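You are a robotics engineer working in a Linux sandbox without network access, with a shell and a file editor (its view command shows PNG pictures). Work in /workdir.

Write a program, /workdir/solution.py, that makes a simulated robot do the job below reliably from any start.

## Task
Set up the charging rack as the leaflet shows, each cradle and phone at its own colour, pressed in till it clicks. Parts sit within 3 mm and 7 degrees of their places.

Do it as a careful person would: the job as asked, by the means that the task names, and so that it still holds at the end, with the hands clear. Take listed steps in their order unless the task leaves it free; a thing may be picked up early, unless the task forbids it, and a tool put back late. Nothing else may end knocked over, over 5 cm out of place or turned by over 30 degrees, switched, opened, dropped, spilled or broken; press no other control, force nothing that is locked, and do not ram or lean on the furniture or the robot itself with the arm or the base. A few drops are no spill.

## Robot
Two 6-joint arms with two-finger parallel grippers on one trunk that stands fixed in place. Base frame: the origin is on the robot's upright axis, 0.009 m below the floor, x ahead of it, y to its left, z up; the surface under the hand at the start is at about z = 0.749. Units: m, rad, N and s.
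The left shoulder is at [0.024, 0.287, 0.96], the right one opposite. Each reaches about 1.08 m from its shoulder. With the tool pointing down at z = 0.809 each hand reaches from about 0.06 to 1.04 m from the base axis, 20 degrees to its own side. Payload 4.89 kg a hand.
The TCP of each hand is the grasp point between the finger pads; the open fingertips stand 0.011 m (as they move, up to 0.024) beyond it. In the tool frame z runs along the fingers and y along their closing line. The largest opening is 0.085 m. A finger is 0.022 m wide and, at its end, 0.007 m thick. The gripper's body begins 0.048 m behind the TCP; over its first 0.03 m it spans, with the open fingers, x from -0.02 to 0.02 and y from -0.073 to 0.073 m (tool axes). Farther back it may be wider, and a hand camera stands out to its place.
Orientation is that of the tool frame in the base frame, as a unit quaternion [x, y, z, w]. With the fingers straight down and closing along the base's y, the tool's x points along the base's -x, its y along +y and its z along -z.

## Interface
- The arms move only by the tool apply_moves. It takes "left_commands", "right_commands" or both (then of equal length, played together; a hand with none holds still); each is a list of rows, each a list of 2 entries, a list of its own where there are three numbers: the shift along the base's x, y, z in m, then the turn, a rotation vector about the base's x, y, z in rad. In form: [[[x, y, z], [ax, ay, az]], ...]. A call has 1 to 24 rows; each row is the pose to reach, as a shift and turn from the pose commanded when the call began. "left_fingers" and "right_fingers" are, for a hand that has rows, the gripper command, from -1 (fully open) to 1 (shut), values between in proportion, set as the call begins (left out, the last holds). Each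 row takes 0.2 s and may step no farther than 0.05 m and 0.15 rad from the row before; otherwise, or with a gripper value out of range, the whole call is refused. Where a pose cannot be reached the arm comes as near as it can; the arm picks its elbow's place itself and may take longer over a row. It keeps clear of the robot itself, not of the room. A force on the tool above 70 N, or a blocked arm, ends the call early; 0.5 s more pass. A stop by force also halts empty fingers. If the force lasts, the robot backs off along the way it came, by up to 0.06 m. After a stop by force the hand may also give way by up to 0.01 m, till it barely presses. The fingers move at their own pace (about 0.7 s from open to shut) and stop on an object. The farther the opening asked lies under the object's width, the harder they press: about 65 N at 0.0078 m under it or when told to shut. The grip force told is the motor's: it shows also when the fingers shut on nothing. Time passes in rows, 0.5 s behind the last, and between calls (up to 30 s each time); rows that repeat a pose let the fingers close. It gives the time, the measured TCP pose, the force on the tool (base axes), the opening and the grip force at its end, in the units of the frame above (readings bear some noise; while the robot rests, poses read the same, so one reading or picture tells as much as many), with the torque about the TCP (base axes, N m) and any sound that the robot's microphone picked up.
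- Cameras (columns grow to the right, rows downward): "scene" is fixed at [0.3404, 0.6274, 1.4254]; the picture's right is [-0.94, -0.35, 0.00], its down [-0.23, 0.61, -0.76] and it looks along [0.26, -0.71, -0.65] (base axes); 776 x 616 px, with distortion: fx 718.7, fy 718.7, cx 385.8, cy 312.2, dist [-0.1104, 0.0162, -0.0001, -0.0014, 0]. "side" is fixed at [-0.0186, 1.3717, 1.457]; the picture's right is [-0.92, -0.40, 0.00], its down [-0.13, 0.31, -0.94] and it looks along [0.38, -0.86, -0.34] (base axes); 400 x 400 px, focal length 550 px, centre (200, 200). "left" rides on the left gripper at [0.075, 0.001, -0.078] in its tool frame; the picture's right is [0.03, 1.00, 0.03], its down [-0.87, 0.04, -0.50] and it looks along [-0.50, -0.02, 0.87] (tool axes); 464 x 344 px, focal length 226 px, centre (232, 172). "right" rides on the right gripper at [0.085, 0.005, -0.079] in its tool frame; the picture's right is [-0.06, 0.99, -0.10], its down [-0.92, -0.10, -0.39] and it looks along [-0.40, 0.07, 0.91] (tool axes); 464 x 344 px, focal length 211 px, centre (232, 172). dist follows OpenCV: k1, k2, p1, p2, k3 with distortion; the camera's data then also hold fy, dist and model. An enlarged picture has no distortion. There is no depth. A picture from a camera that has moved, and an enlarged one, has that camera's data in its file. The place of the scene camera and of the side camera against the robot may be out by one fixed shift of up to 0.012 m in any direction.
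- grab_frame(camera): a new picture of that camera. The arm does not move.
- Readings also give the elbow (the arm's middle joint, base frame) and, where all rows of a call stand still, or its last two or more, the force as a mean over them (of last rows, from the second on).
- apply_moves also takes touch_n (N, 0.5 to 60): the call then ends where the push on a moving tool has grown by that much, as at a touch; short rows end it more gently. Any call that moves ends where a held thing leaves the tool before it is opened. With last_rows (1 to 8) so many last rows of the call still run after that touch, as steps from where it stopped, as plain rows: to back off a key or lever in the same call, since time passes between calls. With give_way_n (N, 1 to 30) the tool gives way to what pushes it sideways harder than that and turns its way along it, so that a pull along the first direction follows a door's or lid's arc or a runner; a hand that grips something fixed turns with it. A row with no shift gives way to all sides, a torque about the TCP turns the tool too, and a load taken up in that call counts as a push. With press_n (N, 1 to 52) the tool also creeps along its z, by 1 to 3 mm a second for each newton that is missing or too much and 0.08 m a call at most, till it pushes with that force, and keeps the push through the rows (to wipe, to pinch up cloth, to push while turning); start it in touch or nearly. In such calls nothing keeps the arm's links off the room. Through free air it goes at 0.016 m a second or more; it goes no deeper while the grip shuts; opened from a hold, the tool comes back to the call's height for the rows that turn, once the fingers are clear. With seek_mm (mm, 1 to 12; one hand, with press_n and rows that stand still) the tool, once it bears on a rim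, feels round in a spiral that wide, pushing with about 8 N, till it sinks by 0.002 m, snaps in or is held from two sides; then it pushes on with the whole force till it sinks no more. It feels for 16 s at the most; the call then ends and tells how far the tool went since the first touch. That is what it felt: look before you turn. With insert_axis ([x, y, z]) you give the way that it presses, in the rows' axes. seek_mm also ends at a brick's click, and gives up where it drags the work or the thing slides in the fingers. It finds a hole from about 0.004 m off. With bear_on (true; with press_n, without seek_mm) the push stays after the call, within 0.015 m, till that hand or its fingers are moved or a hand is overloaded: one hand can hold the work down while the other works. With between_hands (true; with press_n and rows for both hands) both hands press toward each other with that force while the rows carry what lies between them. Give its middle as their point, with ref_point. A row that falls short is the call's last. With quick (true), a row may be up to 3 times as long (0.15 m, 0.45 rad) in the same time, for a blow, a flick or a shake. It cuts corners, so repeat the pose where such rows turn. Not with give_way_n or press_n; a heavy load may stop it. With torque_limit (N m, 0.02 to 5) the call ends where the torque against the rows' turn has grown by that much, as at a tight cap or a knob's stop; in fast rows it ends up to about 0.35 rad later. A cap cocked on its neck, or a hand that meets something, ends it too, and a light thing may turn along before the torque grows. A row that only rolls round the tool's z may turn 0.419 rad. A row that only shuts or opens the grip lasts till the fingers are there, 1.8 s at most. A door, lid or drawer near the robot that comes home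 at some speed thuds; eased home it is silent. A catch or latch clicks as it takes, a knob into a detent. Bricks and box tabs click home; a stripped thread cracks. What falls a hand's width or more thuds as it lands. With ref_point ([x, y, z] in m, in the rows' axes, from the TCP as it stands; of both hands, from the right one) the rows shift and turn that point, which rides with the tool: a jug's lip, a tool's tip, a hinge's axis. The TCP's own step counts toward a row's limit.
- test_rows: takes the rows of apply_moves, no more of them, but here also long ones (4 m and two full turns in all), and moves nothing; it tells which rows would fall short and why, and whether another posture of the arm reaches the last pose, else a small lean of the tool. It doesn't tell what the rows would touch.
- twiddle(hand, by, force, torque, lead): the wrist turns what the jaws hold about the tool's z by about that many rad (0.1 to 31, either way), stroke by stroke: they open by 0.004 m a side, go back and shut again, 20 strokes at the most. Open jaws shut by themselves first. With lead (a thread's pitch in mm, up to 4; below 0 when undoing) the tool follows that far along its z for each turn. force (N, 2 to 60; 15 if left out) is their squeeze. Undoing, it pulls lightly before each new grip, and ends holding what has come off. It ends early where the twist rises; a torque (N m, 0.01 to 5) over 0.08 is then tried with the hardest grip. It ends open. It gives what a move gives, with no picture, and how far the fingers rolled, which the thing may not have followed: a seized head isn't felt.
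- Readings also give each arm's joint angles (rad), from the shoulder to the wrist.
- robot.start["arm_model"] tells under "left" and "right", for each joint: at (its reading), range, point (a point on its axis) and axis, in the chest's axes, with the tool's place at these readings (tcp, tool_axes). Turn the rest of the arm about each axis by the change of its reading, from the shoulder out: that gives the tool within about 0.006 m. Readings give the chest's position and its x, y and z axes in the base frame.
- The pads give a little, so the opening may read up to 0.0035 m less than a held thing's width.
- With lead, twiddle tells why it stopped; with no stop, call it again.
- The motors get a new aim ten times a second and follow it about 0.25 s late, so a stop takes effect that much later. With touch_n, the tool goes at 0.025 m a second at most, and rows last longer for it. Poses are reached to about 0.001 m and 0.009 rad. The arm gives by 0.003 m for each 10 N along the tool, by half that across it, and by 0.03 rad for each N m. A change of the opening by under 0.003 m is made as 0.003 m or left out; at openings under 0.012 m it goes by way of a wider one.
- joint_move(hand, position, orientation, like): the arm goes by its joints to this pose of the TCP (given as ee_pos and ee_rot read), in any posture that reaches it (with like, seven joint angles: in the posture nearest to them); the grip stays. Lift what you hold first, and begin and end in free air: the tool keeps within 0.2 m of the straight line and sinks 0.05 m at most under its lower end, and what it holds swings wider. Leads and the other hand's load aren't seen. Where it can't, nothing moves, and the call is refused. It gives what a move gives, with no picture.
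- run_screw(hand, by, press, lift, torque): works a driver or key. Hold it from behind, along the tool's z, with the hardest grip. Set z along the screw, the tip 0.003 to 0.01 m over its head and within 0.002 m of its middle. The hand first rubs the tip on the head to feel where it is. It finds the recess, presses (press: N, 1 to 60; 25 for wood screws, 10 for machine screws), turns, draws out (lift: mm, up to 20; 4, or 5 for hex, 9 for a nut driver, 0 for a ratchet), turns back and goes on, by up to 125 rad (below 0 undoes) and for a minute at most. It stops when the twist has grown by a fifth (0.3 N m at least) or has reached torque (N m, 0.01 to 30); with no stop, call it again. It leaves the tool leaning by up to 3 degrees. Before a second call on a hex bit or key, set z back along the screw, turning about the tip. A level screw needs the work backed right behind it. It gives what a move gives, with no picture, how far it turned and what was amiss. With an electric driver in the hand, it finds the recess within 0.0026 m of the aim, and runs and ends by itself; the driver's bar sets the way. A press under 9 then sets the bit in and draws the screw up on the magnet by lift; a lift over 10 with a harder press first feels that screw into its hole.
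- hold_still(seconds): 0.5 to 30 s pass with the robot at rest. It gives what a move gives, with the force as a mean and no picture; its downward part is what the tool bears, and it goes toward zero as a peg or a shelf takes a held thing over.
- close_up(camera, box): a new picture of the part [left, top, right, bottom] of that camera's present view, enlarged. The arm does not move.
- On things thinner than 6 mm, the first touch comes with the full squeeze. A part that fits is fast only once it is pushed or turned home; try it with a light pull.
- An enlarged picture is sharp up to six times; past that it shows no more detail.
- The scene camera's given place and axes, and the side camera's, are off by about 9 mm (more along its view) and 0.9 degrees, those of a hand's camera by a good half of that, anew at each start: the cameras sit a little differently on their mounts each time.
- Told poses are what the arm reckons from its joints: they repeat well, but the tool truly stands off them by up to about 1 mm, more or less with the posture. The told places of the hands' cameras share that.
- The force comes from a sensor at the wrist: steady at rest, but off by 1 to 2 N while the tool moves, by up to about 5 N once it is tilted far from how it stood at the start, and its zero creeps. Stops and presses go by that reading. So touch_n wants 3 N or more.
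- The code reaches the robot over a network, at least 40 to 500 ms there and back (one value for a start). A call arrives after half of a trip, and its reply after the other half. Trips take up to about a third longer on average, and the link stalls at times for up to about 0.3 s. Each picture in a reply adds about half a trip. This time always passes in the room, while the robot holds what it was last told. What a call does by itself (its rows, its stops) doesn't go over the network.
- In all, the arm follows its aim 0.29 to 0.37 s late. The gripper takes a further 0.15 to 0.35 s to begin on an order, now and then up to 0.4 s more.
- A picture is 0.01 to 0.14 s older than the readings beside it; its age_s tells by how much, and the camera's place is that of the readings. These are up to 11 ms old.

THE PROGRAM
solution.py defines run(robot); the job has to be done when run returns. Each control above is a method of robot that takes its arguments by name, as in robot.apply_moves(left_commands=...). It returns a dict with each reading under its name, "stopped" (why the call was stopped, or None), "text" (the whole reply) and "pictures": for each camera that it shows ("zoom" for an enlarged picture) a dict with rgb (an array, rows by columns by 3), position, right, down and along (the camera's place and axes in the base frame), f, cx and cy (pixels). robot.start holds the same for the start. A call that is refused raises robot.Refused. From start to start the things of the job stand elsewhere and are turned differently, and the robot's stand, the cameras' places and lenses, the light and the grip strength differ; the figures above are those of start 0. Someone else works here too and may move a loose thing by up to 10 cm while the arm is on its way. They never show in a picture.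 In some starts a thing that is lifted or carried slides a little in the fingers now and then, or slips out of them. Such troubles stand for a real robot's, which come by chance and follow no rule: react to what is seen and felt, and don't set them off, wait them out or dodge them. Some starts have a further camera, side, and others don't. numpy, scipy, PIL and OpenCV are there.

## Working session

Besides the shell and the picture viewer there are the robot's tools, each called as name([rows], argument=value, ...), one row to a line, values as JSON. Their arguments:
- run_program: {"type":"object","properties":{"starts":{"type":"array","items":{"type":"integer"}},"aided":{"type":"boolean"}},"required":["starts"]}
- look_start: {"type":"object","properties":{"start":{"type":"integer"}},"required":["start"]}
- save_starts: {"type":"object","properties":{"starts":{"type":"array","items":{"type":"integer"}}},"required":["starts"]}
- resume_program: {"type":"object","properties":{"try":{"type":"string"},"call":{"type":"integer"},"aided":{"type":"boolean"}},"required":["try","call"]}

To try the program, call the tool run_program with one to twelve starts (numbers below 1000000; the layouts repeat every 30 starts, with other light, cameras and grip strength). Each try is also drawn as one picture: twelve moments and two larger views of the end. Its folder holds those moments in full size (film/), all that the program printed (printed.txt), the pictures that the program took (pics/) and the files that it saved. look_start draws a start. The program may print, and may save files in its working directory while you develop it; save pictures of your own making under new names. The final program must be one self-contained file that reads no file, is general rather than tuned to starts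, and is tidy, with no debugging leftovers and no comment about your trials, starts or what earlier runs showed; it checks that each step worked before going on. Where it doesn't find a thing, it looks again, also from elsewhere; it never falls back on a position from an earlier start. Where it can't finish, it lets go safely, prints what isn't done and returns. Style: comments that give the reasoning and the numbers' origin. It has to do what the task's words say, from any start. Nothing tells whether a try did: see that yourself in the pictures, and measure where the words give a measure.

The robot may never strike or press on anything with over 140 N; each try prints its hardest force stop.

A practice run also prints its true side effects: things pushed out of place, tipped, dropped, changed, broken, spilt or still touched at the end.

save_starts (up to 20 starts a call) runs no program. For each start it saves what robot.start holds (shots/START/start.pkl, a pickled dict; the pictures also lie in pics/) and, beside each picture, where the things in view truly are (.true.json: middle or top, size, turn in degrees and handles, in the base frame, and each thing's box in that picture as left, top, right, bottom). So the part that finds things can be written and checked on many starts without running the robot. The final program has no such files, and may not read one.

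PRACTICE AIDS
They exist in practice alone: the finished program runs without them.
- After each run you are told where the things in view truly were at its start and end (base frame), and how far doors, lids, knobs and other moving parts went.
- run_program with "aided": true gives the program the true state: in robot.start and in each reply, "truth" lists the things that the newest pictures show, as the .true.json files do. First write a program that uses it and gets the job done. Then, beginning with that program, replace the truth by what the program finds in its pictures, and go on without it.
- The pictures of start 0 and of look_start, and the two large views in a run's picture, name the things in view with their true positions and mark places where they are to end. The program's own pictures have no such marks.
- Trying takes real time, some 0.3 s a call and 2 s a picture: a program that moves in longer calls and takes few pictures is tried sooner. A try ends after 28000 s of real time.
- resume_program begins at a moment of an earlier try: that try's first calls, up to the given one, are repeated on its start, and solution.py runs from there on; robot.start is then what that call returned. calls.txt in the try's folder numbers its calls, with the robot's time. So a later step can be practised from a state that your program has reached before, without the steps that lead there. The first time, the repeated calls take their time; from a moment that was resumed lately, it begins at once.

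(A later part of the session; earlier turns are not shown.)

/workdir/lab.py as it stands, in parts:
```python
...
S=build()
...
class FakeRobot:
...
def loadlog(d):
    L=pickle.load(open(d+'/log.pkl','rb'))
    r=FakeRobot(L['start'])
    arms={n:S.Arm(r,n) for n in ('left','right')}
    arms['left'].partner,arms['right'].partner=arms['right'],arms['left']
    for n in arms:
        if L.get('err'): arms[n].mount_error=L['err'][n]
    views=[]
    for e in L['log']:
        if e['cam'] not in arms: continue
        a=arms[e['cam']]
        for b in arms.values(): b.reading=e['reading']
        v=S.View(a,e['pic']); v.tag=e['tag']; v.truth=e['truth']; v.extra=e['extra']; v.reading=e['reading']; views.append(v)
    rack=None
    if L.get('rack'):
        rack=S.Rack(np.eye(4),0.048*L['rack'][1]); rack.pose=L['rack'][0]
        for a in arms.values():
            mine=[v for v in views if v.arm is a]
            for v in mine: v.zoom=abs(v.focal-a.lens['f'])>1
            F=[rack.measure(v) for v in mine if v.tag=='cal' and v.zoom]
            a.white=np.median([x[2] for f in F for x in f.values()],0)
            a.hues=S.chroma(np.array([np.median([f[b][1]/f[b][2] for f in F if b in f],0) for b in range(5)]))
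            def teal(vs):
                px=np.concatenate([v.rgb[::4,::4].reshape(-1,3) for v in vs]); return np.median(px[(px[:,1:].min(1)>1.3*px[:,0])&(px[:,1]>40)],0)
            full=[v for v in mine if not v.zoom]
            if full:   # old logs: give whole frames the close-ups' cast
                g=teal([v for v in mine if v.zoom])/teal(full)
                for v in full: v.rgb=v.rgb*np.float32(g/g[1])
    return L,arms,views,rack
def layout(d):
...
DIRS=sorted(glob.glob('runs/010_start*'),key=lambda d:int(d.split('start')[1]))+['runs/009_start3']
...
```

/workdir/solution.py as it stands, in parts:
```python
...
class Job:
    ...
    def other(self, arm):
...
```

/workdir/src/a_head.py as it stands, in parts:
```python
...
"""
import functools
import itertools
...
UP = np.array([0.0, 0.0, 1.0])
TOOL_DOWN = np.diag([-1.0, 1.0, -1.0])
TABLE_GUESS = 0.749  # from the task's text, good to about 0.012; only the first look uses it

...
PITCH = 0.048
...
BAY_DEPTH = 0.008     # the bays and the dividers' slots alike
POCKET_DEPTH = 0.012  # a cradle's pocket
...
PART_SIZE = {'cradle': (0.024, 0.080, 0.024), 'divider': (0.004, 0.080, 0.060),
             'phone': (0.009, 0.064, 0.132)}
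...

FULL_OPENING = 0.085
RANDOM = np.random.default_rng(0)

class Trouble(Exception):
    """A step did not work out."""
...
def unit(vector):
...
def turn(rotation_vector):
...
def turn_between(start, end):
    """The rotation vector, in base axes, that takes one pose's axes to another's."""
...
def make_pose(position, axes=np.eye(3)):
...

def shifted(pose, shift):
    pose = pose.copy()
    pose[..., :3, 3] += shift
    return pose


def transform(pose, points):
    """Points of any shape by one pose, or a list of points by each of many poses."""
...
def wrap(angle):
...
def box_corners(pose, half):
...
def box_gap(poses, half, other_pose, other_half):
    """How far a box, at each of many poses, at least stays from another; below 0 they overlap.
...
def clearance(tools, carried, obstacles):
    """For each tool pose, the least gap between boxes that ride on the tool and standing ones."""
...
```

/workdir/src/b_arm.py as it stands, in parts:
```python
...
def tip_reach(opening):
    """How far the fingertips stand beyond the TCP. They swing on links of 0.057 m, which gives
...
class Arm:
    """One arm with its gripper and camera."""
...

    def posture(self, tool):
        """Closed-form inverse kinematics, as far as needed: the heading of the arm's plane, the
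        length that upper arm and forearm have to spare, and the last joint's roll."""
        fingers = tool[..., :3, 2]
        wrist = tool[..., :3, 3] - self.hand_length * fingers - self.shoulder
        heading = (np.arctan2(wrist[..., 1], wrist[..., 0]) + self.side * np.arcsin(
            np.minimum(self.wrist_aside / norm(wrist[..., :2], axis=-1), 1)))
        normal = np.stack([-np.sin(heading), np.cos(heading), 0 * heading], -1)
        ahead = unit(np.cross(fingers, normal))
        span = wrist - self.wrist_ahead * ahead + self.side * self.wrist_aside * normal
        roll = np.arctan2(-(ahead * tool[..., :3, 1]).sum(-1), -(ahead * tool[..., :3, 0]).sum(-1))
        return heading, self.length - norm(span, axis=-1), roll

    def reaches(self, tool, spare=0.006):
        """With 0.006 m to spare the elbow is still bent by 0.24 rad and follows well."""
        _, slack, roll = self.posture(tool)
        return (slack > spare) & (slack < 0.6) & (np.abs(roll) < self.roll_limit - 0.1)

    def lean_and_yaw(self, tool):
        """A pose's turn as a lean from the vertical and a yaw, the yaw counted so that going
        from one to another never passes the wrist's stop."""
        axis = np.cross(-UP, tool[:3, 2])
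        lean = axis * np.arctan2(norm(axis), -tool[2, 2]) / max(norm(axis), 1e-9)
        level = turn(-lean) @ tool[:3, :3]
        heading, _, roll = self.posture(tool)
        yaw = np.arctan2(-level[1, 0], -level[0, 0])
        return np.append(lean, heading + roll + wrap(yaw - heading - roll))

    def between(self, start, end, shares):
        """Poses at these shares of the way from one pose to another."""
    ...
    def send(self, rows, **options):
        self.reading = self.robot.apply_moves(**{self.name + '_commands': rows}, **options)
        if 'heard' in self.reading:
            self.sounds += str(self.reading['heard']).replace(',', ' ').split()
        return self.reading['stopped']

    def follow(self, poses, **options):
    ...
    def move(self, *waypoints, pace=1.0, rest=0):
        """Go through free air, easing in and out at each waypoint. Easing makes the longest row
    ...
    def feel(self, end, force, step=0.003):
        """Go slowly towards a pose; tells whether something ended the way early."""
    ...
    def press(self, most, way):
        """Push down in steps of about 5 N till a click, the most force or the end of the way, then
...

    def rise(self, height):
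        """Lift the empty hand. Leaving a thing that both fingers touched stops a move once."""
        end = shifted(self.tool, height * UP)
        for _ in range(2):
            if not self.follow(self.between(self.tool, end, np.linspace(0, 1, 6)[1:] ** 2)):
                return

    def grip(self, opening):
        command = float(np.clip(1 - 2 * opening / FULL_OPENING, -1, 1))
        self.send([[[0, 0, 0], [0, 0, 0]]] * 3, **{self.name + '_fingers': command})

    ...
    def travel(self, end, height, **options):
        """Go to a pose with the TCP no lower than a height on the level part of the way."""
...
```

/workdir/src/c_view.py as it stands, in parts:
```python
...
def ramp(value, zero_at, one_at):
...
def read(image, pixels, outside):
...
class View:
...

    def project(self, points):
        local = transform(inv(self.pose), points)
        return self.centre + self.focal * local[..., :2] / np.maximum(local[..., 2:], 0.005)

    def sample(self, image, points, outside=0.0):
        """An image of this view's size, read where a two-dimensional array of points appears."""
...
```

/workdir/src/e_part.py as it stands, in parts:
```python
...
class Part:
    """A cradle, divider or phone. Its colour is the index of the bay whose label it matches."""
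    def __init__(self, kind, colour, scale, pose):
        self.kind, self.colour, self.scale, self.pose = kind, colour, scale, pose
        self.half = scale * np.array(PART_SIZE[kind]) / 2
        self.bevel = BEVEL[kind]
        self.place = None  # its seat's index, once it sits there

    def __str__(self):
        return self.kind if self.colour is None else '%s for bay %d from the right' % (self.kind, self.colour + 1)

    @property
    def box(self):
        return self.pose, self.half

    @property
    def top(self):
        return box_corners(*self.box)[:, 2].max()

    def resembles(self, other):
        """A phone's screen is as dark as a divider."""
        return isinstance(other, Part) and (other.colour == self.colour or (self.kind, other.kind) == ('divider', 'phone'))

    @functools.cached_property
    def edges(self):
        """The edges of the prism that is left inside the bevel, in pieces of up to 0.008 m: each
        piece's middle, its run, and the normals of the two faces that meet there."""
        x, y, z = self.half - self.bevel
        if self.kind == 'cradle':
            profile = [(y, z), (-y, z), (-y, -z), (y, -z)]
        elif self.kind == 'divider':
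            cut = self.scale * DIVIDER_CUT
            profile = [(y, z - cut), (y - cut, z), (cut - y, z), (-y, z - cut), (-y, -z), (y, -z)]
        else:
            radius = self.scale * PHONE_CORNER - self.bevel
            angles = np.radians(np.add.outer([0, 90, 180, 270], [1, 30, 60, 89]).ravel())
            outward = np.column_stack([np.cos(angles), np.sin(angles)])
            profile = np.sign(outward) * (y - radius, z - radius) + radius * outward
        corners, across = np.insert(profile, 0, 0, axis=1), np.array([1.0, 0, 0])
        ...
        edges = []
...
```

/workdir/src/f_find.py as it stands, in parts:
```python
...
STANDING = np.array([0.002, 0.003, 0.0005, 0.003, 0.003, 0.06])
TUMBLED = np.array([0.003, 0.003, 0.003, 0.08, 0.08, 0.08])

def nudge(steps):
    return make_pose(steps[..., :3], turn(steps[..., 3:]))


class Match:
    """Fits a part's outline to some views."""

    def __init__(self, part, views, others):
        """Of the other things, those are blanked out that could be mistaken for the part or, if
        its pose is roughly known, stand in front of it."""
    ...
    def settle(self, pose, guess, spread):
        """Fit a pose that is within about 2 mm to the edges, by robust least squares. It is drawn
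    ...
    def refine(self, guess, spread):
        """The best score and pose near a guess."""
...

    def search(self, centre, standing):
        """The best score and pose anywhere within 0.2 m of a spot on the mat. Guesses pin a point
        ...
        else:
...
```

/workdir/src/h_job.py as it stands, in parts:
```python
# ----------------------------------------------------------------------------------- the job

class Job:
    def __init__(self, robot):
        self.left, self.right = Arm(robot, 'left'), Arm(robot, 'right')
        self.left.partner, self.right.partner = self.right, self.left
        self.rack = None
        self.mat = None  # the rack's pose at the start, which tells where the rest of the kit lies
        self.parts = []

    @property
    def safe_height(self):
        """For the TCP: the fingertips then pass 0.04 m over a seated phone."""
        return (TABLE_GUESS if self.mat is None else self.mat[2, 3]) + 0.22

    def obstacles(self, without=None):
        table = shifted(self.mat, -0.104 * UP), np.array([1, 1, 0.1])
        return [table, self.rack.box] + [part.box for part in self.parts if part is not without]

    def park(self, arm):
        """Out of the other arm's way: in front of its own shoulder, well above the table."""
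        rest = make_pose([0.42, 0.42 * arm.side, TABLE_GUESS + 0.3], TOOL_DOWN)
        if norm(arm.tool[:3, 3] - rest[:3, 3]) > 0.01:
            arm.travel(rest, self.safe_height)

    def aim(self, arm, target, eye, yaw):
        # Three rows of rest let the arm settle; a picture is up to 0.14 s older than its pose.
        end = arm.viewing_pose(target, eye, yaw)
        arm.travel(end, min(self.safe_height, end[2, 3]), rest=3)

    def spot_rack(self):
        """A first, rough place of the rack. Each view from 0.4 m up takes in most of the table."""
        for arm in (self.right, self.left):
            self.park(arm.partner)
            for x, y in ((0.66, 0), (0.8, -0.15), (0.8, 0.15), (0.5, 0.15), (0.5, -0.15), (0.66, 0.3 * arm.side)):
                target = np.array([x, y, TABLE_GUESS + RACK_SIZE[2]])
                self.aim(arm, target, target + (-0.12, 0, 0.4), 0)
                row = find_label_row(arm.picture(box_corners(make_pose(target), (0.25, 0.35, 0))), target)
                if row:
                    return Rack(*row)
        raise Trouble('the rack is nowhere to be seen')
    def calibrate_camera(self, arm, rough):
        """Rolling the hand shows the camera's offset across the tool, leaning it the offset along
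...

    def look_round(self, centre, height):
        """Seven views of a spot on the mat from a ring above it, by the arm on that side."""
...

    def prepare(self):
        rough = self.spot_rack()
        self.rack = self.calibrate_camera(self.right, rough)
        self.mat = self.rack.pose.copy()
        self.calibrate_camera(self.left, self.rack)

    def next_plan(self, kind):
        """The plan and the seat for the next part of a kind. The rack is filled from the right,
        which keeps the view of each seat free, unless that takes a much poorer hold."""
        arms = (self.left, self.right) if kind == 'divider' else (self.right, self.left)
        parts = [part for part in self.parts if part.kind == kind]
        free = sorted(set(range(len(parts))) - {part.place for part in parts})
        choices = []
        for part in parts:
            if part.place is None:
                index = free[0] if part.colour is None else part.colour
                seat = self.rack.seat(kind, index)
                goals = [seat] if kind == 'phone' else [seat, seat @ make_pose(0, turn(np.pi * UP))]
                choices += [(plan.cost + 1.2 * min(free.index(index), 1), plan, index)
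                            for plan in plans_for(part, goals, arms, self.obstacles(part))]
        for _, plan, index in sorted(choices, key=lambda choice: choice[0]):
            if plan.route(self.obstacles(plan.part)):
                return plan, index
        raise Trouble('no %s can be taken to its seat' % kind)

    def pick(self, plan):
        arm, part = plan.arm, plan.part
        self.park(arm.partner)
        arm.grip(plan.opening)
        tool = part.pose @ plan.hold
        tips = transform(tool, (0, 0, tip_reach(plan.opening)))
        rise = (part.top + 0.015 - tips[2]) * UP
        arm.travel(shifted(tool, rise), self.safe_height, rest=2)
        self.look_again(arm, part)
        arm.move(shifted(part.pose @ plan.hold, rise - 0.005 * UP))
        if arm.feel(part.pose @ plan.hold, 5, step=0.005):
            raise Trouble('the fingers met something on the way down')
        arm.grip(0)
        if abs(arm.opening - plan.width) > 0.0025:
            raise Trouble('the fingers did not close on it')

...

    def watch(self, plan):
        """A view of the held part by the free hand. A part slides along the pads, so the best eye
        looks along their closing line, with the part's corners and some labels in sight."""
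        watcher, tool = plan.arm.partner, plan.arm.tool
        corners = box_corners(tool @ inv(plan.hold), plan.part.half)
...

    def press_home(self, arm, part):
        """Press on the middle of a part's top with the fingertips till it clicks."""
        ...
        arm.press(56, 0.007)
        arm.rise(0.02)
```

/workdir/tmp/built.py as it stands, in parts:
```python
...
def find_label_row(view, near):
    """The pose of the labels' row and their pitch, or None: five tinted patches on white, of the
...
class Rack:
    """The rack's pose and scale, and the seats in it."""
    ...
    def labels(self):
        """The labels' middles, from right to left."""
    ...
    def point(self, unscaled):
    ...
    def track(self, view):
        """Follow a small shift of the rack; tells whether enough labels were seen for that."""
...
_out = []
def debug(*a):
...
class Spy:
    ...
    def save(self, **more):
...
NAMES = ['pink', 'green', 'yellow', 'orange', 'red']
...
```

View /workdir/tmp/m.png

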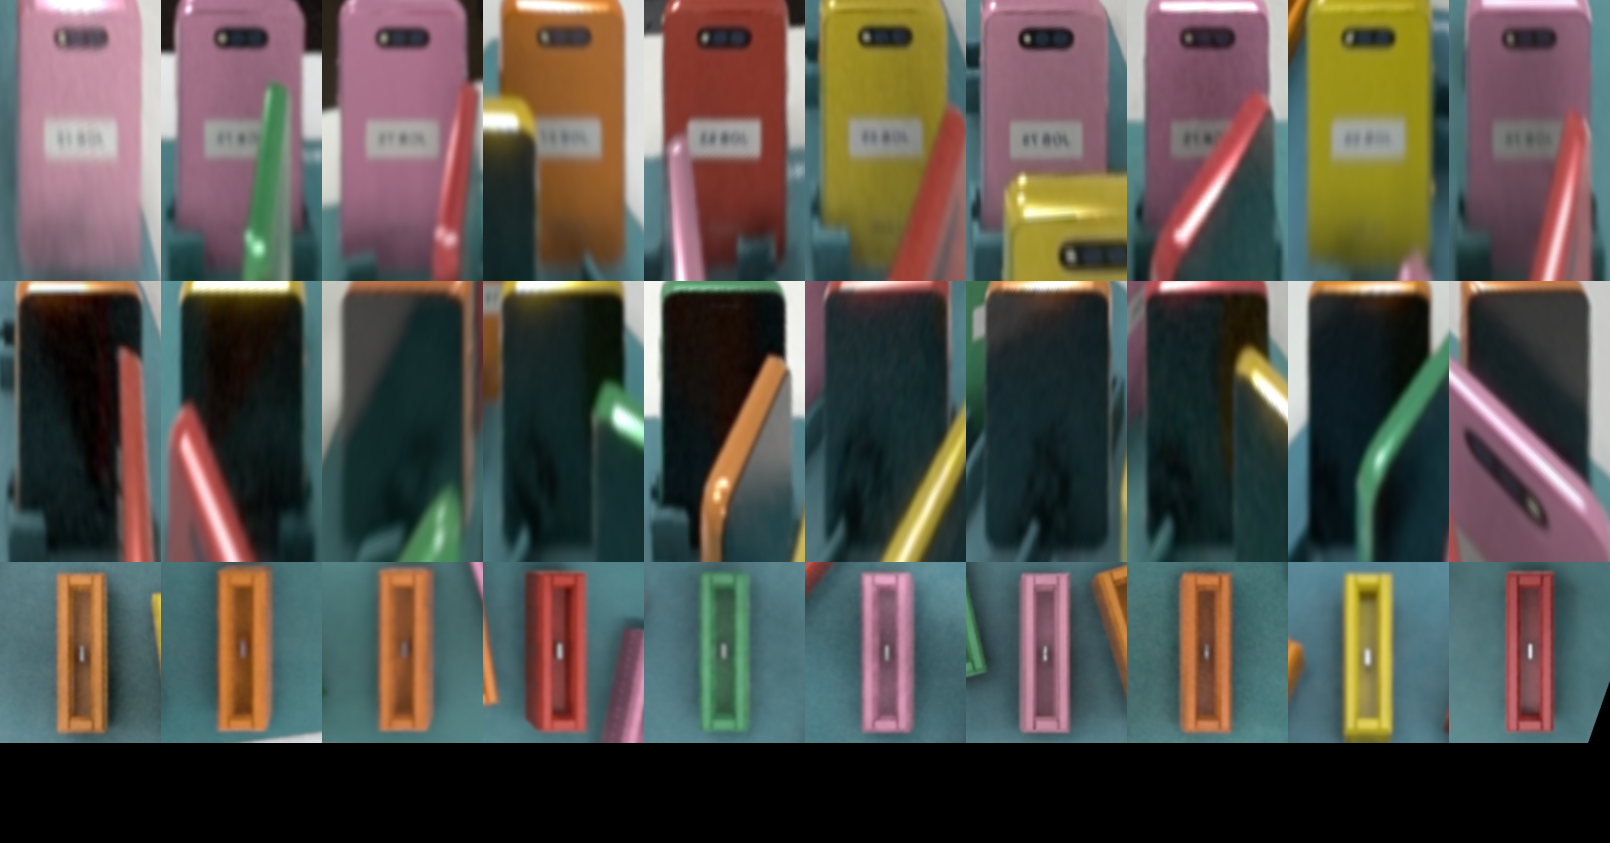

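```bash
cd /workdir && cp -r src tmp/src_v1 && python3 - <<'E'
def sub(p,a,b,n=1):
    s=open(p).read(); assert a in s,(p,a); open(p,'w').write(s.replace(a,b) if n==0 else s.replace(a,b,n))
sub('src/a_head.py',"\nFULL_OPENING","""# The middles of the rows in which the parts are laid out on the mat; they are looked for there first.
ROWS = {'cradle': (-0.158, 0, 0), 'divider': (-0.075, 0.229, 0), 'phone': (-0.075, -0.229, 0)}
# Pairs of clips on the mat along two of the rows: count, pitch, half their distance, half size.
CLIPS = {'divider': (6, 0.0455, 0.0355, (0.0065, 0.0095, 0.007)),
         'phone': (5, 0.055, 0.029, (0.009, 0.0085, 0.008))}

FULL_OPENING""")
sub('src/a_head.py',"def shifted(",'''def nudge(steps):
    return make_pose(steps[..., :3], turn(steps[..., 3:]))


def distance_and_angle(pose, other):
    return norm(pose[:3, 3] - other[:3, 3]), norm(turn_between(pose, other))


def shifted(''')
sub('src/f_find.py','''def nudge(steps):
    return make_pose(steps[..., :3], turn(steps[..., 3:]))


''','')
sub('src/a_head.py',"TABLE_GUESS =","QUARTER_TURNS = Rotation.create_group('O').as_matrix().round()  # the 24 ways to lay a box square\nTABLE_GUESS =")
# arm
sub('src/b_arm.py','''    def posture(self, tool):
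        """Closed-form inverse kinematics, as far as needed: the heading of the arm's plane, the
        length that upper arm and forearm have to spare, and the last joint's roll."""''','''    def posture(self, tool):
        """Closed-form inverse kinematics, as far as needed: the heading of the arm's plane, the
        length that upper arm and forearm have to spare, the last joint's roll, and the pose of the
        housing between forearm and wrist."""''')
sub('src/b_arm.py',"        return heading, self.length - norm(span, axis=-1), roll\n","""        housing = make_pose(self.shoulder + span - self.side * self.wrist_aside / 2 * normal,
                            np.stack([ahead, normal, np.cross(ahead, normal)], -1))
        return heading, self.length - norm(span, axis=-1), roll, housing
""")
sub('src/b_arm.py',"_, slack, roll = self.posture(tool)","_, slack, roll, _ = self.posture(tool)")
sub('src/b_arm.py',"heading, _, roll = self.posture(tool)","heading, _, roll, _ = self.posture(tool)")
sub('src/b_arm.py','''    def lean_and_yaw''','''    def wrist_room(self, tools, obstacles):
        return clearance(self.posture(tools)[3], [(np.eye(4), np.array([0.055, 0.115, 0.045]))], obstacles)

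    def lean_and_yaw''')
sub('src/b_arm.py','''        self.reading = self.robot.apply_moves(**{self.name + '_commands': rows}, **options)
''','''        try:
            self.reading = self.robot.apply_moves(**{self.name + '_commands': rows}, **options)
        except self.robot.Refused as refusal:
            raise Trouble(refusal) from refusal
''')
sub('src/c_view.py','''    def project(self''','''    def carry(self, change):
        """Take the view along with a held thing that it shows."""
        self.told, self.hands = change @ self.told, [(change @ pose, half) for pose, half in self.hands]

    def project(self''')
# part
sub('src/e_part.py','''        self.place = None  # its seat's index, once it sits there
''','''        self.last_seen = None  # where to look for it while its pose is None
        self.place = None      # its seat's index, once it sits there
        self.latched = False
        self.troubles = 0
''')
sub('src/e_part.py','''    @property
    def top(self):
        return box_corners(*self.box)[:, 2].max()

''','''    def lose(self):
        self.last_seen, self.pose, self.place = self.pose[:3, 3], None, None

''')
sub('src/e_part.py','''    @functools.cached_property
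    def edges''','''    @property
    def flips(self):
        """The turns that leave its box as it is."""
        return make_pose(0, QUARTER_TURNS[norm(np.abs(QUARTER_TURNS) @ self.half - self.half, axis=1) < 1e-6])

    @property
    def marks(self):
        """What tells those turns apart: pairs of a point in the part's plain colour and one that is
        darker or of another colour, with the normal of their face."""
        x, y, z = np.array(PART_SIZE[self.kind]) / 2
        if self.kind == 'cradle':  # the rim and the pocket
            marks = [((0.0085 * side, along, z), (0.001 * side, along, z), (0, 0, 1))
                     for side in (-1, 1) for along in np.linspace(-0.027, 0.027, 6)]
        elif self.kind == 'divider':  # the cut corners
            marks = [((face * x, end * (y - 0.009), z - 0.009), (0, end * (y - 0.0015), z - 0.0015), (face, 0, 0))
                     for face in (-1, 1) for end in (-1, 1)]
        else:  # the camera on the back, and the back's own colour against what is beside it
            marks = [((-x, across, 0.038), (-x, across, 0.051), (-1, 0, 0)) for across in (-0.006, 0, 0.006)]
            marks += [((-x, 0.022 * side, height), (-x, 0.05 * side, height), (-1, 0, 0))
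                      for side in (-1, 1) for height in (-0.045, -0.02, 0.02, 0.045)]
        plain, odd, normals = np.array(marks).swapaxes(0, 1)
        return self.scale * plain, self.scale * odd, normals

    @functools.cached_property
    def edges''')
sub('src/f_find.py','''    def search(self''','''    def way_round(self, pose):
        """Of the poses with the same box, the one whose marks show best. If in doubt, this one."""
        flips, (plain, odd, normals) = self.part.flips, self.part.marks
        poses = pose @ flips
        merit = 0.004 * np.trace(flips, axis1=1, axis2=2)
        for view, image in zip(self.views, self.images):
            rays = unit((view.pose[:3, 3] - poses[:, None, :3, 3]) @ poses[:, :3, :3] - plain)
            facing = ramp((rays * normals).sum(2), 0.15, 0.7)
            shine = image[..., 3] * image[..., :3].max(2) + 0.05
            ratio = np.divide(*(view.sample(shine, transform(poses, points), np.nan) for points in (plain, odd)))
            # A mark that ought to show and doesn't counts against its pose.
            merit += np.nansum(facing * (np.tanh(np.log(ratio) / 0.2) - 0.35), 1) / len(plain)
        self.merit = merit
        return poses[merit.argmax()]

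    def search(self''')
E
cat > src/g_plan.py <<'E'
# ---------------------------------------------------------------------------------- planning

# How deep the fingers should go: as far as the pads (0.038 m long) and the filled rack allow.
GRIP_DEPTH = {'cradle': 0.012, 'divider': 0.026, 'phone': 0.030}
PUSH_IN_GRIP = {'cradle': 8, 'divider': 8, 'phone': 26}
# Parts are placed to about 0.0007 m and the tool to 0.0005 m.
LEAST_GAP = 0.0015
RELEASE_PLAY = 0.004
TAKING_PLAY = 0.008
HOVER = 0.032  # over the seated pose; it leaves 0.02 m under a phone


class Grasp:
    """How an arm holds a part: the hold is the tool's pose in the part's frame."""

    def __init__(self, part, arm, hold, play=TAKING_PLAY, goal=None, cost=0):
        self.part, self.arm, self.hold, self.play, self.goal, self.cost = part, arm, hold, play, goal, cost
        self.axis = np.abs(hold[:3, 1]).argmax()
        self.width = 2 * part.half[self.axis]

    def opening(self, play):
        return min(self.width + 2 * play, FULL_OPENING)

    def hand(self, play):
        return self.arm.boxes(self.opening(play), self.width)

    @property
    def load(self):
        return self.hand(0) + [(inv(self.hold), self.part.half)]

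    @property
    def holding(self):
        """The opening reads within 0.001 m of a held part's width; the thinnest is 0.004 m."""
        return abs(self.arm.opening - self.width) < 0.0025

    @property
    def spread(self):
        """How far the held part may be off: it can slide along the pads and turn about their
        closing line. Edges, unlike the wide faces, can also rock on the pads."""
        closing = np.arange(3) == self.axis
        return np.append(np.where(closing, 0.0003, 0.004), np.where(closing, 0.04, 0.03 if self.axis else 0.004))


def holds_across(part, axis):
    """Tool poses in the part's frame that come from above and close along one of its axes, each
    with a cost that grows as it leaves the best hold: square, in the middle and at full depth."""
    closing, holds, costs = np.eye(3)[axis], [], []
    for down in np.vstack([np.eye(3), -np.eye(3)]):
        if down @ closing or part.pose[2, :3] @ down > -0.35:
            continue
        along = np.cross(closing, down)
        height, length = np.abs(down) @ part.half, np.abs(along) @ part.half
        if height > 0.008:
            depths = GRIP_DEPTH[part.kind] * np.array([1, 0.7, 0.45])
        else:  # it lies flat: past its underside if there is room, else just short of it
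            depths = 2 * height + np.array([0.006, 0.002, -0.0008, -0.0018])
        for flip, tilt, offset, corner_depth in itertools.product(
                (1, -1), np.radians([0, 15, -15, 30, -30, 45, -45]), (0, 0.2, -0.2, 0.4, -0.4, 0.6, -0.6), depths):
            fingers = np.cos(tilt) * down + np.sin(tilt) * along
            depth = corner_depth - 0.011 * abs(np.sin(tilt))  # a tilted pad's corner goes deeper
            if depth > 0.0015:
                tips = (depth - height) * down + (offset * length + depth / 2 * np.tan(tilt)) * along
                axes = np.column_stack([np.cross(flip * closing, fingers), flip * closing, fingers])
                holds.append(make_pose(tips - tip_reach(2 * part.half[axis]) * fingers, axes))
                costs.append(4 * tilt ** 2 + 2.5 * abs(offset) + 3 * (1 - corner_depth / depths[0]))
    return np.array(holds), np.array(costs)


def shortfall(value, enough):
    return np.clip(1 - value / enough, 0, None)


def way_out(tool):
    """The way that open fingers leave a part by: along their pads, and as steeply up as may be."""
    return unit(UP - tool[..., 2, 1:2] * tool[..., :3, 1])


def strain(arm, tools, obstacles):
    """A cost that is infinite unless the arm gets to these poses from 0.04 m above."""
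    raised = shifted(tools, 0.04 * UP)
    _, slack, roll, _ = arm.posture(raised)
    possible = (arm.reaches(tools) & arm.reaches(raised, 0.003) & (tools[:, 2, 2] < -0.6)
                & (arm.wrist_room(tools, obstacles) > 0.005))
    return np.where(possible, 1.5 * shortfall(slack, 0.04) + 0.1 * np.abs(roll), np.inf)


def grasps_for(part, goals, arms, obstacles):
    """The cheapest grasps, one for each arm, closing line and opening, that are clear and within
    reach where the part is and, if there are goals, at one of them. The first arm is preferred."""
    grasps = []
    for axis in range(3):
        if 2 * part.half[axis] > FULL_OPENING - 0.004 or abs(part.pose[2, axis]) > 0.72:
            continue
        holds, hold_costs = holds_across(part, axis)
        for rank, arm in enumerate(arms):
            hand = Grasp(part, arm, holds[0]).hand
            # Wide faces square a part up between the pads; its ends do that less well.
            base = hold_costs + strain(arm, part.pose @ holds, obstacles) + rank + 1.5 * (axis == 1)
            costs = np.array([base + strain(arm, goal @ holds, obstacles) for goal in goals] or [base])
            for goal, cost in zip(goals, costs):
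                tools = goal @ holds[np.isfinite(cost)]
                # From the robot's side the hand's camera sees the labels best.
                cost[np.isfinite(cost)] += np.where(clearance(tools, hand(RELEASE_PLAY), obstacles) > LEAST_GAP,
                                                    0.5 * tools[:, 0, 0], np.inf)
            usable = np.flatnonzero(np.isfinite(costs.min(0)))
            tools = part.pose @ holds[usable]
            for play in (0.005, 0.003):
                gap = np.min([clearance(shifted(tools, out * way_out(tools)), hand(play), obstacles)
                              for out in (0, 0.03)], 0)
                if (gap > LEAST_GAP).any():
                    cost = costs.min(0)[usable] + 3 * shortfall(gap, 0.006) + 2 * shortfall(play, 0.005)
                    best = np.where(gap > LEAST_GAP, cost, np.inf).argmin()
                    goal = goals[costs[:, usable[best]].argmin()] if goals else None
                    grasps.append(Grasp(part, arm, holds[usable[best]], play, goal, cost[best]))
    return grasps


def carry_route(grasp, end, obstacles):
    """Waypoints that lift a part and bring the tool to a pose, as low as leaves 0.02 m of room
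    (the part may slide down in the fingers). Where the arm is too short to go over things, the
    part leaves its row, or enters the rack, sideways. Failing all, the roomiest route, or None."""
    arm, load, start = grasp.arm, grasp.load, grasp.part.pose @ grasp.hold
    sideways = [0.08 * turn(angle * UP)[:, 0] for angle in np.arange(8) * np.pi / 4]
    lifted = shifted(start, 0.035 * UP)
    from_front = -0.09 * np.sign(end[0, 0]) * unit(end[:3, 0] * (1, 1, 0))
    heights = end[2, 3] + 0.015 * np.arange(-15, 15)
    best_room, best_route = 0.006, None
    for exit_way, entry_way in itertools.product([None] + sideways, (None, from_front)):
        leave = [] if exit_way is None else [lifted, shifted(lifted, exit_way)]
        enter = [end] if entry_way is None else [shifted(end, entry_way), end]
        for height in heights[heights >= min(lifted[2, 3], end[2, 3])]:
            level = [shifted(p, (height - p[2, 3]) * UP) for p in (([start] + leave)[-1], enter[0])]
            route = leave + level + enter
            route = [p for p, before in zip(route, [start] + route) if norm(p - before) > 1e-6]
            if not arm.reaches(np.array(route), 0.003).all():
                break
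            legs = [arm.between(a, b, np.linspace(0, 1, 30)) for a, b in (leave or level, level, (enter * 2)[:2])]
            exit_room, room, entry_room = (clearance(leg, load, obstacles).min() for leg in legs)
            # A straight slide past neighbours needs only a quarter of the room, and so does the wrist.
            room = min(room, 4 * exit_room, 4 * entry_room, 4 * arm.wrist_room(legs[1], obstacles).min())
            if room > 0.02:
                return route
            if room > best_room:
                best_room, best_route = room, route
    return best_route


def square_grasps(part, arm):
    """All grasps in free air that go 0.02 m over the middle of one of the part's sides."""
    grasps = []
    for axes in QUARTER_TURNS:
        _, half_width, height = part.half @ np.abs(axes)
        if half_width + TAKING_PLAY < FULL_OPENING / 2:
            grasps.append(Grasp(part, arm, make_pose((0.02 - height - tip_reach(2 * half_width)) * axes[:, 2], axes)))
    return grasps


def can_pass(given, taken):
    """Whether two hands fit on a part at once, coming from 60 to 125 degrees apart."""
    giving_hand = [(given.hold @ pose, half) for pose, half in given.hand(RELEASE_PLAY)]
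    return (-0.58 < given.hold[:3, 2] @ taken.hold[:3, 2] < 0.51
            and clearance(taken.hold[None], taken.hand(TAKING_PLAY), giving_hand)[0] > 0.004)


def next_grasp(grasp, finals):
    """The other hand's grasp that begins the shortest chain of hand-overs to a final grasp."""
    spare = square_grasps(grasp.part, grasp.arm) + square_grasps(grasp.part, grasp.arm.partner)
    front = finals
    while front:
        for taken in front:
            if taken.arm is not grasp.arm and can_pass(grasp, taken):
                return taken
        front = [given for taken in front for given in spare if given.arm is not taken.arm and can_pass(given, taken)]
        front = list(dict.fromkeys(front))
        spare = [given for given in spare if given not in front]
    raise Trouble('the hands cannot pass it on')


def meeting_pose(centre, given, taken):
    """The part's pose for a hand-over, at which each hand leans in from its own side."""
    def frame(down, across):
        return np.column_stack([down, across, np.cross(down, across)])

    first, second = given.hold[:3, 2], taken.hold[:3, 2]
    for swing in (0, -0.3, 0.3, -0.6):  # takes a wrist away from its stop
        pose = make_pose(centre, turn([0, swing, 0]) @ frame(-UP, (0, -given.arm.side, 0))
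                         @ frame(unit(first + second), unit(first - second)).T)
        if given.arm.reaches(pose @ given.hold) and taken.arm.reaches(pose @ taken.hold):
            return pose
    raise Trouble('the hands cannot meet')


E
python3 - <<'E'
s=open('src/h_job.py').read()
keep=lambda a,b:s[s.index('    def '+a):s.index('    def '+b)]
new='''# ----------------------------------------------------------------------------------- the job

FOUND = {'cradle': 0.4, 'divider': 0.25, 'phone': 0.18}
# Where a part meets its seat's rim, it is tried again so far off, across and along.
RETRIES = [(0, 0), (0, 0), (0, 0.0013), (0, -0.0013), (0.0011, 0), (-0.0011, 0)]


class Job:
    def __init__(self, robot):
        self.left, self.right = Arm(robot, 'left'), Arm(robot, 'right')
        self.left.partner, self.right.partner = self.right, self.left
        self.rack = None
        self.mat = None  # the rack's pose at the start, which tells where the rest of the kit lies
        self.parts = []
        self.grasp = None  # of the part in work

    @property
    def safe_height(self):
        """For the TCP: the fingertips then pass 0.04 m over a seated phone."""
        return (TABLE_GUESS if self.mat is None else self.mat[2, 3]) + 0.22

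    @property
    def meeting_point(self):
        """For hand-overs: over the free mat before the rack, with the hands above the phones."""
        return transform(self.mat, (-0.15, 0, 0.19))

    @functools.cached_property
    def fixtures(self):
        """Boxes for the table, the mat (0.003 m thick), the leaflet that leans behind it, and the
        clips. The two tops count as 0.002 m lower, so that fingertips may go right down to them."""
        scale = self.rack.scale
        boxes = [(make_pose((0, 0, -0.105)), (1, 1, 0.1)),
                 (make_pose((-0.075 * scale, 0, -0.012)), (0.152 * scale, 0.295 * scale, 0.01)),
                 (make_pose((0.27, 0, 0.15), turn([0, 0.6, 0])), (0.02, 0.3, 0.2))]
        for kind, (count, pitch, apart, half) in CLIPS.items():
            boxes += [(make_pose(scale * np.add(ROWS[kind], ((k - (count - 1) / 2) * pitch, end * apart, half[2]))),
                       scale * np.array(half)) for k in range(count) for end in (-1, 1)]
        return [(self.mat @ pose, np.array(half)) for pose, half in boxes]

    def others(self, part):
        return [self.rack] + [other for other in self.parts if other is not part and other.pose is not None]

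    def obstacles(self, part):
        return self.fixtures + [other.box for other in self.others(part)]

    def match(self, part, views):
        return Match(part, views, self.others(part))

'''+keep('park','look_round')+'''    def prepare(self):
        rough = self.spot_rack()
        self.rack = self.calibrate_camera(self.right, rough)
        self.mat = self.rack.pose.copy()
        self.calibrate_camera(self.left, self.rack)

    def follow_rack(self, *views):
        """Bring the rack and what sits in it up to date, from the first view that shows enough."""
        seen = any(self.rack.track(view) for view in views)
        for part in self.parts:
            if part.place is not None:
                part.pose = self.rack.seat(part.kind, part.place)
        return seen

    def find_rack_again(self):
        """Look at the labels from the front, where nothing in the rack hides them."""
        for arm, aside in ((self.right, 0), (self.left, 0.06), (self.right, -0.06)):
            middle = self.rack.labels[2]
            self.park(arm.partner)
            arm.grip(FULL_OPENING)
            self.aim(arm, middle, middle + self.rack.pose[:3, :3] @ (-0.16, aside, 0.32), self.rack.yaw)
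            view = arm.picture(box_corners(make_pose(middle), (0.1, 0.22, 0)))
            row = find_label_row(view, middle)
            if row and abs(row[1] / PITCH - self.rack.scale) < 0.02:
                self.rack = Rack(row[0], self.rack.scale * PITCH)
            if self.follow_rack(view):
                return

    def look_round(self, centre, height, half=(0.08, 0.16)):
        """Seven views of a patch of the mat from a ring above it, by the arm on that side."""
        side = transform(inv(self.mat), centre)[1]
        arm = self.left if (side if abs(side) > 0.12 else centre[1]) > 0 else self.right
        self.park(arm.partner)
        arm.grip(FULL_OPENING)
        # The picture's long side goes along the rows, which run fore and aft at the mat's ends.
        yaw = np.arctan2(self.mat[1, 0], self.mat[0, 0]) + (arm.side * np.pi / 2 if abs(side) > 0.12 else 0)
        space = box_corners(make_pose(centre + height / 2 * UP, turn(yaw * UP)), (*half, height / 2))
        views = []
        for angle in np.arange(7) * 2 * np.pi / 7:
            ring = turn(yaw * UP) @ (0.09 * np.cos(angle), 0.13 * np.sin(angle), 0)
            eye = centre + ring + turn(yaw * UP) @ (-0.04, 0, 0.31 + height / 3)
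            self.aim(arm, centre + 0.3 * ring + 0.6 * height * UP, eye, yaw)
            views.append(arm.picture(space))
        return views

    def take_stock(self):
        """Find the parts that stand in their rows."""
        for kind, row in ROWS.items():
            centre = self.rack.point(row)
            views = self.look_round(centre, PART_SIZE[kind][2])
            parts = [Part(kind, colour, self.rack.scale, None) for colour in ([None] * 6 if kind == 'divider' else range(5))]
            self.parts += parts
            for part in parts:
                part.pose = self.match(part, views).search(centre, standing=True)[1]
            # Once more, now that it is known which of them hide each other.
            for part in parts:
                match = self.match(part, views)
                score, pose = match.settle(part.pose, part.pose, STANDING)
                part.pose, part.last_seen = match.way_round(pose) if score > FOUND[kind] else None, centre
                debug('  stock', part, '%.2f' % score, match.merit * 100 if part.pose is not None else '')

    def survey(self, centre):
        """Look round a spot: check the loose parts there, and search for the lost ones."""
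        centre = np.append(centre[:2], self.mat[2, 3])
        views = self.look_round(centre, 0.08, (0.12, 0.18))
        for part in self.parts:
            if part.pose is not None and not part.latched and norm(part.pose[:2, 3] - centre[:2]) < 0.14:
                score, pose = self.match(part, views).refine(part.pose, TUMBLED / 2)
                distance, angle = distance_and_angle(pose, part.pose)
                debug('  review', part, part.place, '%.2f %.1f %.1f' % (score, distance * 1000, np.degrees(angle)))
                if score < FOUND[part.kind] / 2:
                    part.lose()
                elif distance > 0.003 or angle > np.radians(5):
                    part.pose, part.place = pose, None
        for part in self.parts:
            if part.pose is None:
                match = self.match(part, views)
                _, part.pose = max((match.search(centre, standing) for standing in (True, False)), key=lambda found: found[0])
                match = self.match(part, views)
                score, pose = match.settle(part.pose, part.pose, TUMBLED)
                part.pose = levelled(match.way_round(pose)) if score > FOUND[part.kind] else None
                debug('  search', part, '%.2f' % score, pose[:3, 3] * 1000, part.pose is not None and part.pose[2, :3] * 100)

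    def find_lost_parts(self):
        """Look for each where it was last, and then all over the mat."""
        for part in self.parts:
            if part.pose is None and part.troubles < MOST_TROUBLES:
                for centre in [part.last_seen, *transform(self.mat, [*ROWS.values(), (0.05, 0, 0)])]:
                    self.survey(centre)
                    if part.pose is not None:
                        break
                else:
                    part.troubles = MOST_TROUBLES

    def free_seat(self, part):
        """The index of the seat that a part can go to now, or None."""
        taken = {(other.kind, other.place) for other in self.parts}
        if part.kind == 'phone' and ('cradle', part.colour) not in taken:
            return None
        loose = [other.box for other in self.others(part)[1:] if other.place is None]
        for index in range(6) if part.colour is None else [part.colour]:
            seat = self.rack.seat(part.kind, index)
            way_in = np.array([seat, shifted(seat, HOVER * UP)])
            if (part.kind, index) not in taken and clearance(way_in, [(np.eye(4), part.half)], loose).min() > 0.002:
                return index
        return None

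    def goals(self, part):
        """Cradles and dividers fit either way round."""
        seat = self.rack.seat(part.kind, self.free_seat(part))
        return [seat] if part.kind == 'phone' else [seat, seat @ make_pose(0, turn(np.pi * UP))]

    def arms_for(self, part):
        """The arm on the side of the part's row comes first."""
        return (self.left, self.right) if part.kind == 'divider' else (self.right, self.left)

    def first_stop(self, grasp):
        """Where the tool takes a part: over its seat or, without a goal, to the other hand."""
        return self.showing_poses(grasp)[0] if grasp.goal is None else shifted(grasp.goal @ grasp.hold, HOVER * UP)

    def choose(self, kind):
        """The grasp for the next part of a kind, or None. What lies on the rack goes first, then
        what can go straight to its seat, and last what needs a hand-over. The rack is filled from
        the right, which keeps the view of each seat free, unless that takes a much poorer grasp."""
        waiting = [part for part in self.parts if part.kind == kind and part.place is None and part.pose is not None
                   and part.troubles < MOST_TROUBLES and self.free_seat(part) is not None]
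        on_rack = [part for part in waiting if box_gap(part.pose[None], part.half, *self.rack.box)[0] < 0.01]
        for parts, straight in itertools.product((on_rack, waiting), (True, False)):
            grasps = [grasp for part in parts if part.pose[2, 2] > 0.9 or not straight for grasp in
                      grasps_for(part, self.goals(part) if straight else [], self.arms_for(part), self.obstacles(part))]
            first = min(map(self.free_seat, parts), default=None)
            for grasp in sorted(grasps, key=lambda grasp: grasp.cost + 1.2 * (self.free_seat(grasp.part) != first)):
                if carry_route(grasp, self.first_stop(grasp), self.obstacles(grasp.part)):
                    return grasp
        return None

    def look_again(self):
        """Make sure, from just above it, that the part is still where it was."""
        part = self.grasp.part
        match = self.match(part, [self.grasp.arm.picture(box_corners(part.pose, part.half + 0.012))])
        score, pose = match.settle(part.pose, part.pose, TUMBLED / 6)
        rival = match.refine(part.pose, STANDING * (2, 5, 1, 1, 1, 1))[0]
        debug('  again %.2f %.2f' % (score, rival), (inv(part.pose) @ pose)[:3, 3] * 1000)
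        if score < max(FOUND[part.kind] / 2, rival - 0.15):
            raise Trouble('it has been moved')
        part.pose = pose

    def pick(self):
        grasp = self.grasp
        arm, part, opening = grasp.arm, grasp.part, grasp.opening(grasp.play)
        tool = part.pose @ grasp.hold
        out = way_out(tool)
        clear = ((box_corners(*part.box) - transform(tool, (0, 0, tip_reach(opening)))) @ out).max()
        above = shifted(tool, (clear + 0.015) * out)
        self.park(arm.partner)
        arm.grip(opening)
        arm.travel(above, self.safe_height, rest=2)
        self.look_again()
        tool = part.pose @ grasp.hold
        arm.move(shifted(tool, (clear + 0.01) * out))
        arm.feel(tool, 5, step=0.005)
        # Fingertips that go right down to the mat may touch it a little early.
        if norm(arm.tool[:3, 3] - tool[:3, 3]) < 0.002:
            arm.grip(0)
        if not grasp.holding:
            arm.grip(opening)
            arm.back_off(above[:3, 3] - arm.tool[:3, 3])
            raise Trouble('the fingers did not get round it')

    def carry(self, end):
        grasp = self.grasp
        grasp.part.pose = grasp.arm.tool @ inv(grasp.hold)
        route = carry_route(grasp, end, self.obstacles(grasp.part))
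        if not route:
            raise Trouble('there is no free way for it')
        grasp.arm.move(*route, pace=0.8)

    def measure_hold(self, views):
        """Correct the hold from views of the held part."""
        grasp = self.grasp
        if not grasp.holding:
            raise Trouble('it slipped out of the fingers')
        grasp.part.pose = guess = grasp.arm.tool @ inv(grasp.hold)
        match = self.match(grasp.part, views)
        score, pose = match.refine(guess, grasp.spread)
        debug('  held %.2f' % score, (inv(guess) @ pose)[:3, 3] * 1000, np.degrees(turn_between(np.eye(4), inv(guess) @ pose)))
        if score < FOUND[grasp.part.kind] / 2:
            raise Trouble('it is not seen in the fingers')
        grasp.part.pose = match.way_round(pose)
        debug('  merit', match.merit * 100, 'FLIPPED' if distance_and_angle(pose, grasp.part.pose)[1] > 1 else '')
        grasp.hold = inv(grasp.part.pose) @ grasp.arm.tool

'''+keep('watch','insert').replace('def watch(self, plan)','def watch(self)').replace('        watcher, tool =','        grasp = self.grasp\n        watcher, tool =').replace('plan.','grasp.')+'''    def showing_poses(self, grasp):
        """Tool poses that hold the part out to the other hand, 60 degrees from the vertical, and
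        turn it so that each side comes into view."""
        axes = turn([-grasp.arm.side * np.pi / 3, 0, 0]) @ TOOL_DOWN
        roll = grasp.arm.posture(make_pose(self.meeting_point, axes))[2]
        turned = axes @ turn((roll + np.array([[-1.7], [-0.57], [0.57], [1.7]])) * UP)
        return make_pose(self.meeting_point - turned @ inv(grasp.hold)[:3, 3], turned)

    def inspect(self):
        grasp, centre = self.grasp, self.meeting_point
        arm, watcher, poses = grasp.arm, grasp.arm.partner, self.showing_poses(grasp)
        self.aim(watcher, centre, centre + (0, 0.26 * watcher.side, 0.14), 0)
        shots = []
        for pose in poses:
            arm.move(pose, rest=3)
            shots.append((arm.tool, watcher.picture(box_corners(arm.tool @ inv(grasp.hold), grasp.part.half + 0.02))))
        for tool, view in shots:
            view.carry(arm.tool @ inv(tool))
        self.measure_hold([view for _, view in shots])

    def hand_over(self, taken):
        given = self.grasp
        pose = meeting_pose(self.meeting_point, given, taken)
        given.arm.move(pose @ given.hold, pace=0.8)
        taker, tool = taken.arm, given.arm.tool @ inv(given.hold) @ taken.hold
        taker.grip(taken.opening(TAKING_PLAY))
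        taker.move(shifted(tool, -0.12 * tool[:3, 2]), shifted(tool, -0.05 * tool[:3, 2]))
        if not taker.feel(tool, 7, step=0.005):
            taker.grip(0)
        if taken.holding:
            self.grasp = taken
        leaving = given if self.grasp is taken else taken
        leaving.arm.grip(leaving.opening(RELEASE_PLAY))
        leaving.arm.back_off(-0.12 * leaving.arm.tool[:3, 2])
        if leaving is taken:
            raise Trouble('the other hand did not get hold of it')

    def regrasp(self):
        """Pass the part from hand to hand till one of them holds it as its seat requires."""
        part, finals = self.grasp.part, []
        for part.pose in self.goals(part):
            finals += grasps_for(part, [part.pose], self.arms_for(part), self.obstacles(part))
        finals = sorted((grasp for grasp in finals if grasp.axis == 0), key=lambda grasp: grasp.cost)
        for _ in range(5):
            self.inspect()
            self.hand_over(next_grasp(self.grasp, finals))
            if self.grasp.goal is not None:
                self.park(self.grasp.arm.partner)
                return
        raise Trouble('it cannot be turned the right way up')

    def insert(self):
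        grasp = self.grasp
        arm, part, index = grasp.arm, grasp.part, self.free_seat(grasp.part)
        depth = part.scale * (POCKET_DEPTH if part.kind == 'phone' else BAY_DEPTH)
        way_round = inv(self.rack.seat(part.kind, index)) @ grasp.goal
        self.carry(self.first_stop(grasp))
        for retry in RETRIES:
            side_view = self.watch()
            own_view = arm.picture(np.vstack([box_corners(arm.tool @ inv(grasp.hold), part.half + 0.01),
                                              box_corners(*self.rack.box)]))
            tracked = self.follow_rack(own_view, side_view)
            self.measure_hold([side_view, own_view])
            seated = self.rack.seat(part.kind, index) @ make_pose((*retry, 0)) @ way_round @ grasp.hold
            if distance_and_angle(seated, arm.tool)[1] > 0.35:
                raise Trouble('it is held the wrong way')
            arm.sounds.clear()
            arm.move(shifted(seated, (depth + 0.008) * UP))
            arm.move(shifted(seated, (depth + 0.003) * UP))
            arm.feel(shifted(seated, -0.003 * UP), 7, step=0.002)
            proud = arm.tool[2, 3] - seated[2, 3]
            debug('  proud %.1f' % (proud * 1000), arm.sounds, '' if tracked else 'UNTRACKED')
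            if proud < depth - 0.003 or arm.clicked:
                break
            arm.move(shifted(arm.tool, 0.02 * UP))
        else:
            raise Trouble('it does not go into its seat')
        arm.press(PUSH_IN_GRIP[part.kind], proud + 0.001)
        arm.grip(grasp.opening(RELEASE_PLAY))
        part.pose, part.place = self.rack.seat(part.kind, index), index
        arm.back_off((GRIP_DEPTH[part.kind] + 0.012) * UP)
        if part.kind != 'divider' and not arm.clicked:
            self.press_home(arm, part)
        part.latched = arm.clicked

'''+s[s.index('    def press_home'):].rstrip('\n').replace('arm.rise(0.02)','arm.back_off(0.02 * UP)')+'''

    def set_down(self):
        """Stand or lay the held part on the freest spot of the mat before the rack."""
        grasp = self.grasp
        arm, part = grasp.arm, grasp.part
        poses = np.array([self.mat @ make_pose((x, y, np.abs(axes[2]) @ part.half), axes) for axes in QUARTER_TURNS
                          for x in (-0.12, -0.15) for y in np.linspace(-0.12, 0.12, 25)])
        tools, obstacles = poses @ grasp.hold, self.obstacles(part)
        room = clearance(tools, grasp.load + grasp.hand(RELEASE_PLAY), obstacles[2:])
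        cost = strain(arm, tools, obstacles) + norm(turn_between(arm.tool, tools), axis=1) - 60 * room
        tool = tools[cost.argmin()]
        self.park(arm.partner)
        self.carry(shifted(tool, HOVER * UP))
        arm.feel(shifted(tool, -0.005 * UP), 4, step=0.002)

    def let_go(self):
        """After a trouble: free the hands, and forget where the part in work is."""
        grasp = self.grasp
        arm, part = grasp.arm, grasp.part
        if arm.opening < grasp.width + 0.0025:
            if grasp.holding:
                try:
                    self.set_down()
                except Trouble:
                    if grasp.holding:  # lower it on the spot, then
                        arm.feel(shifted(arm.tool, (self.mat[2, 3] - arm.tool[2, 3]) * UP), 5)
            part.pose = arm.tool @ inv(grasp.hold)
            if grasp.holding:
                arm.grip(grasp.opening(RELEASE_PLAY))
                arm.back_off(0.04 * way_out(arm.tool))
        if part.place is None:
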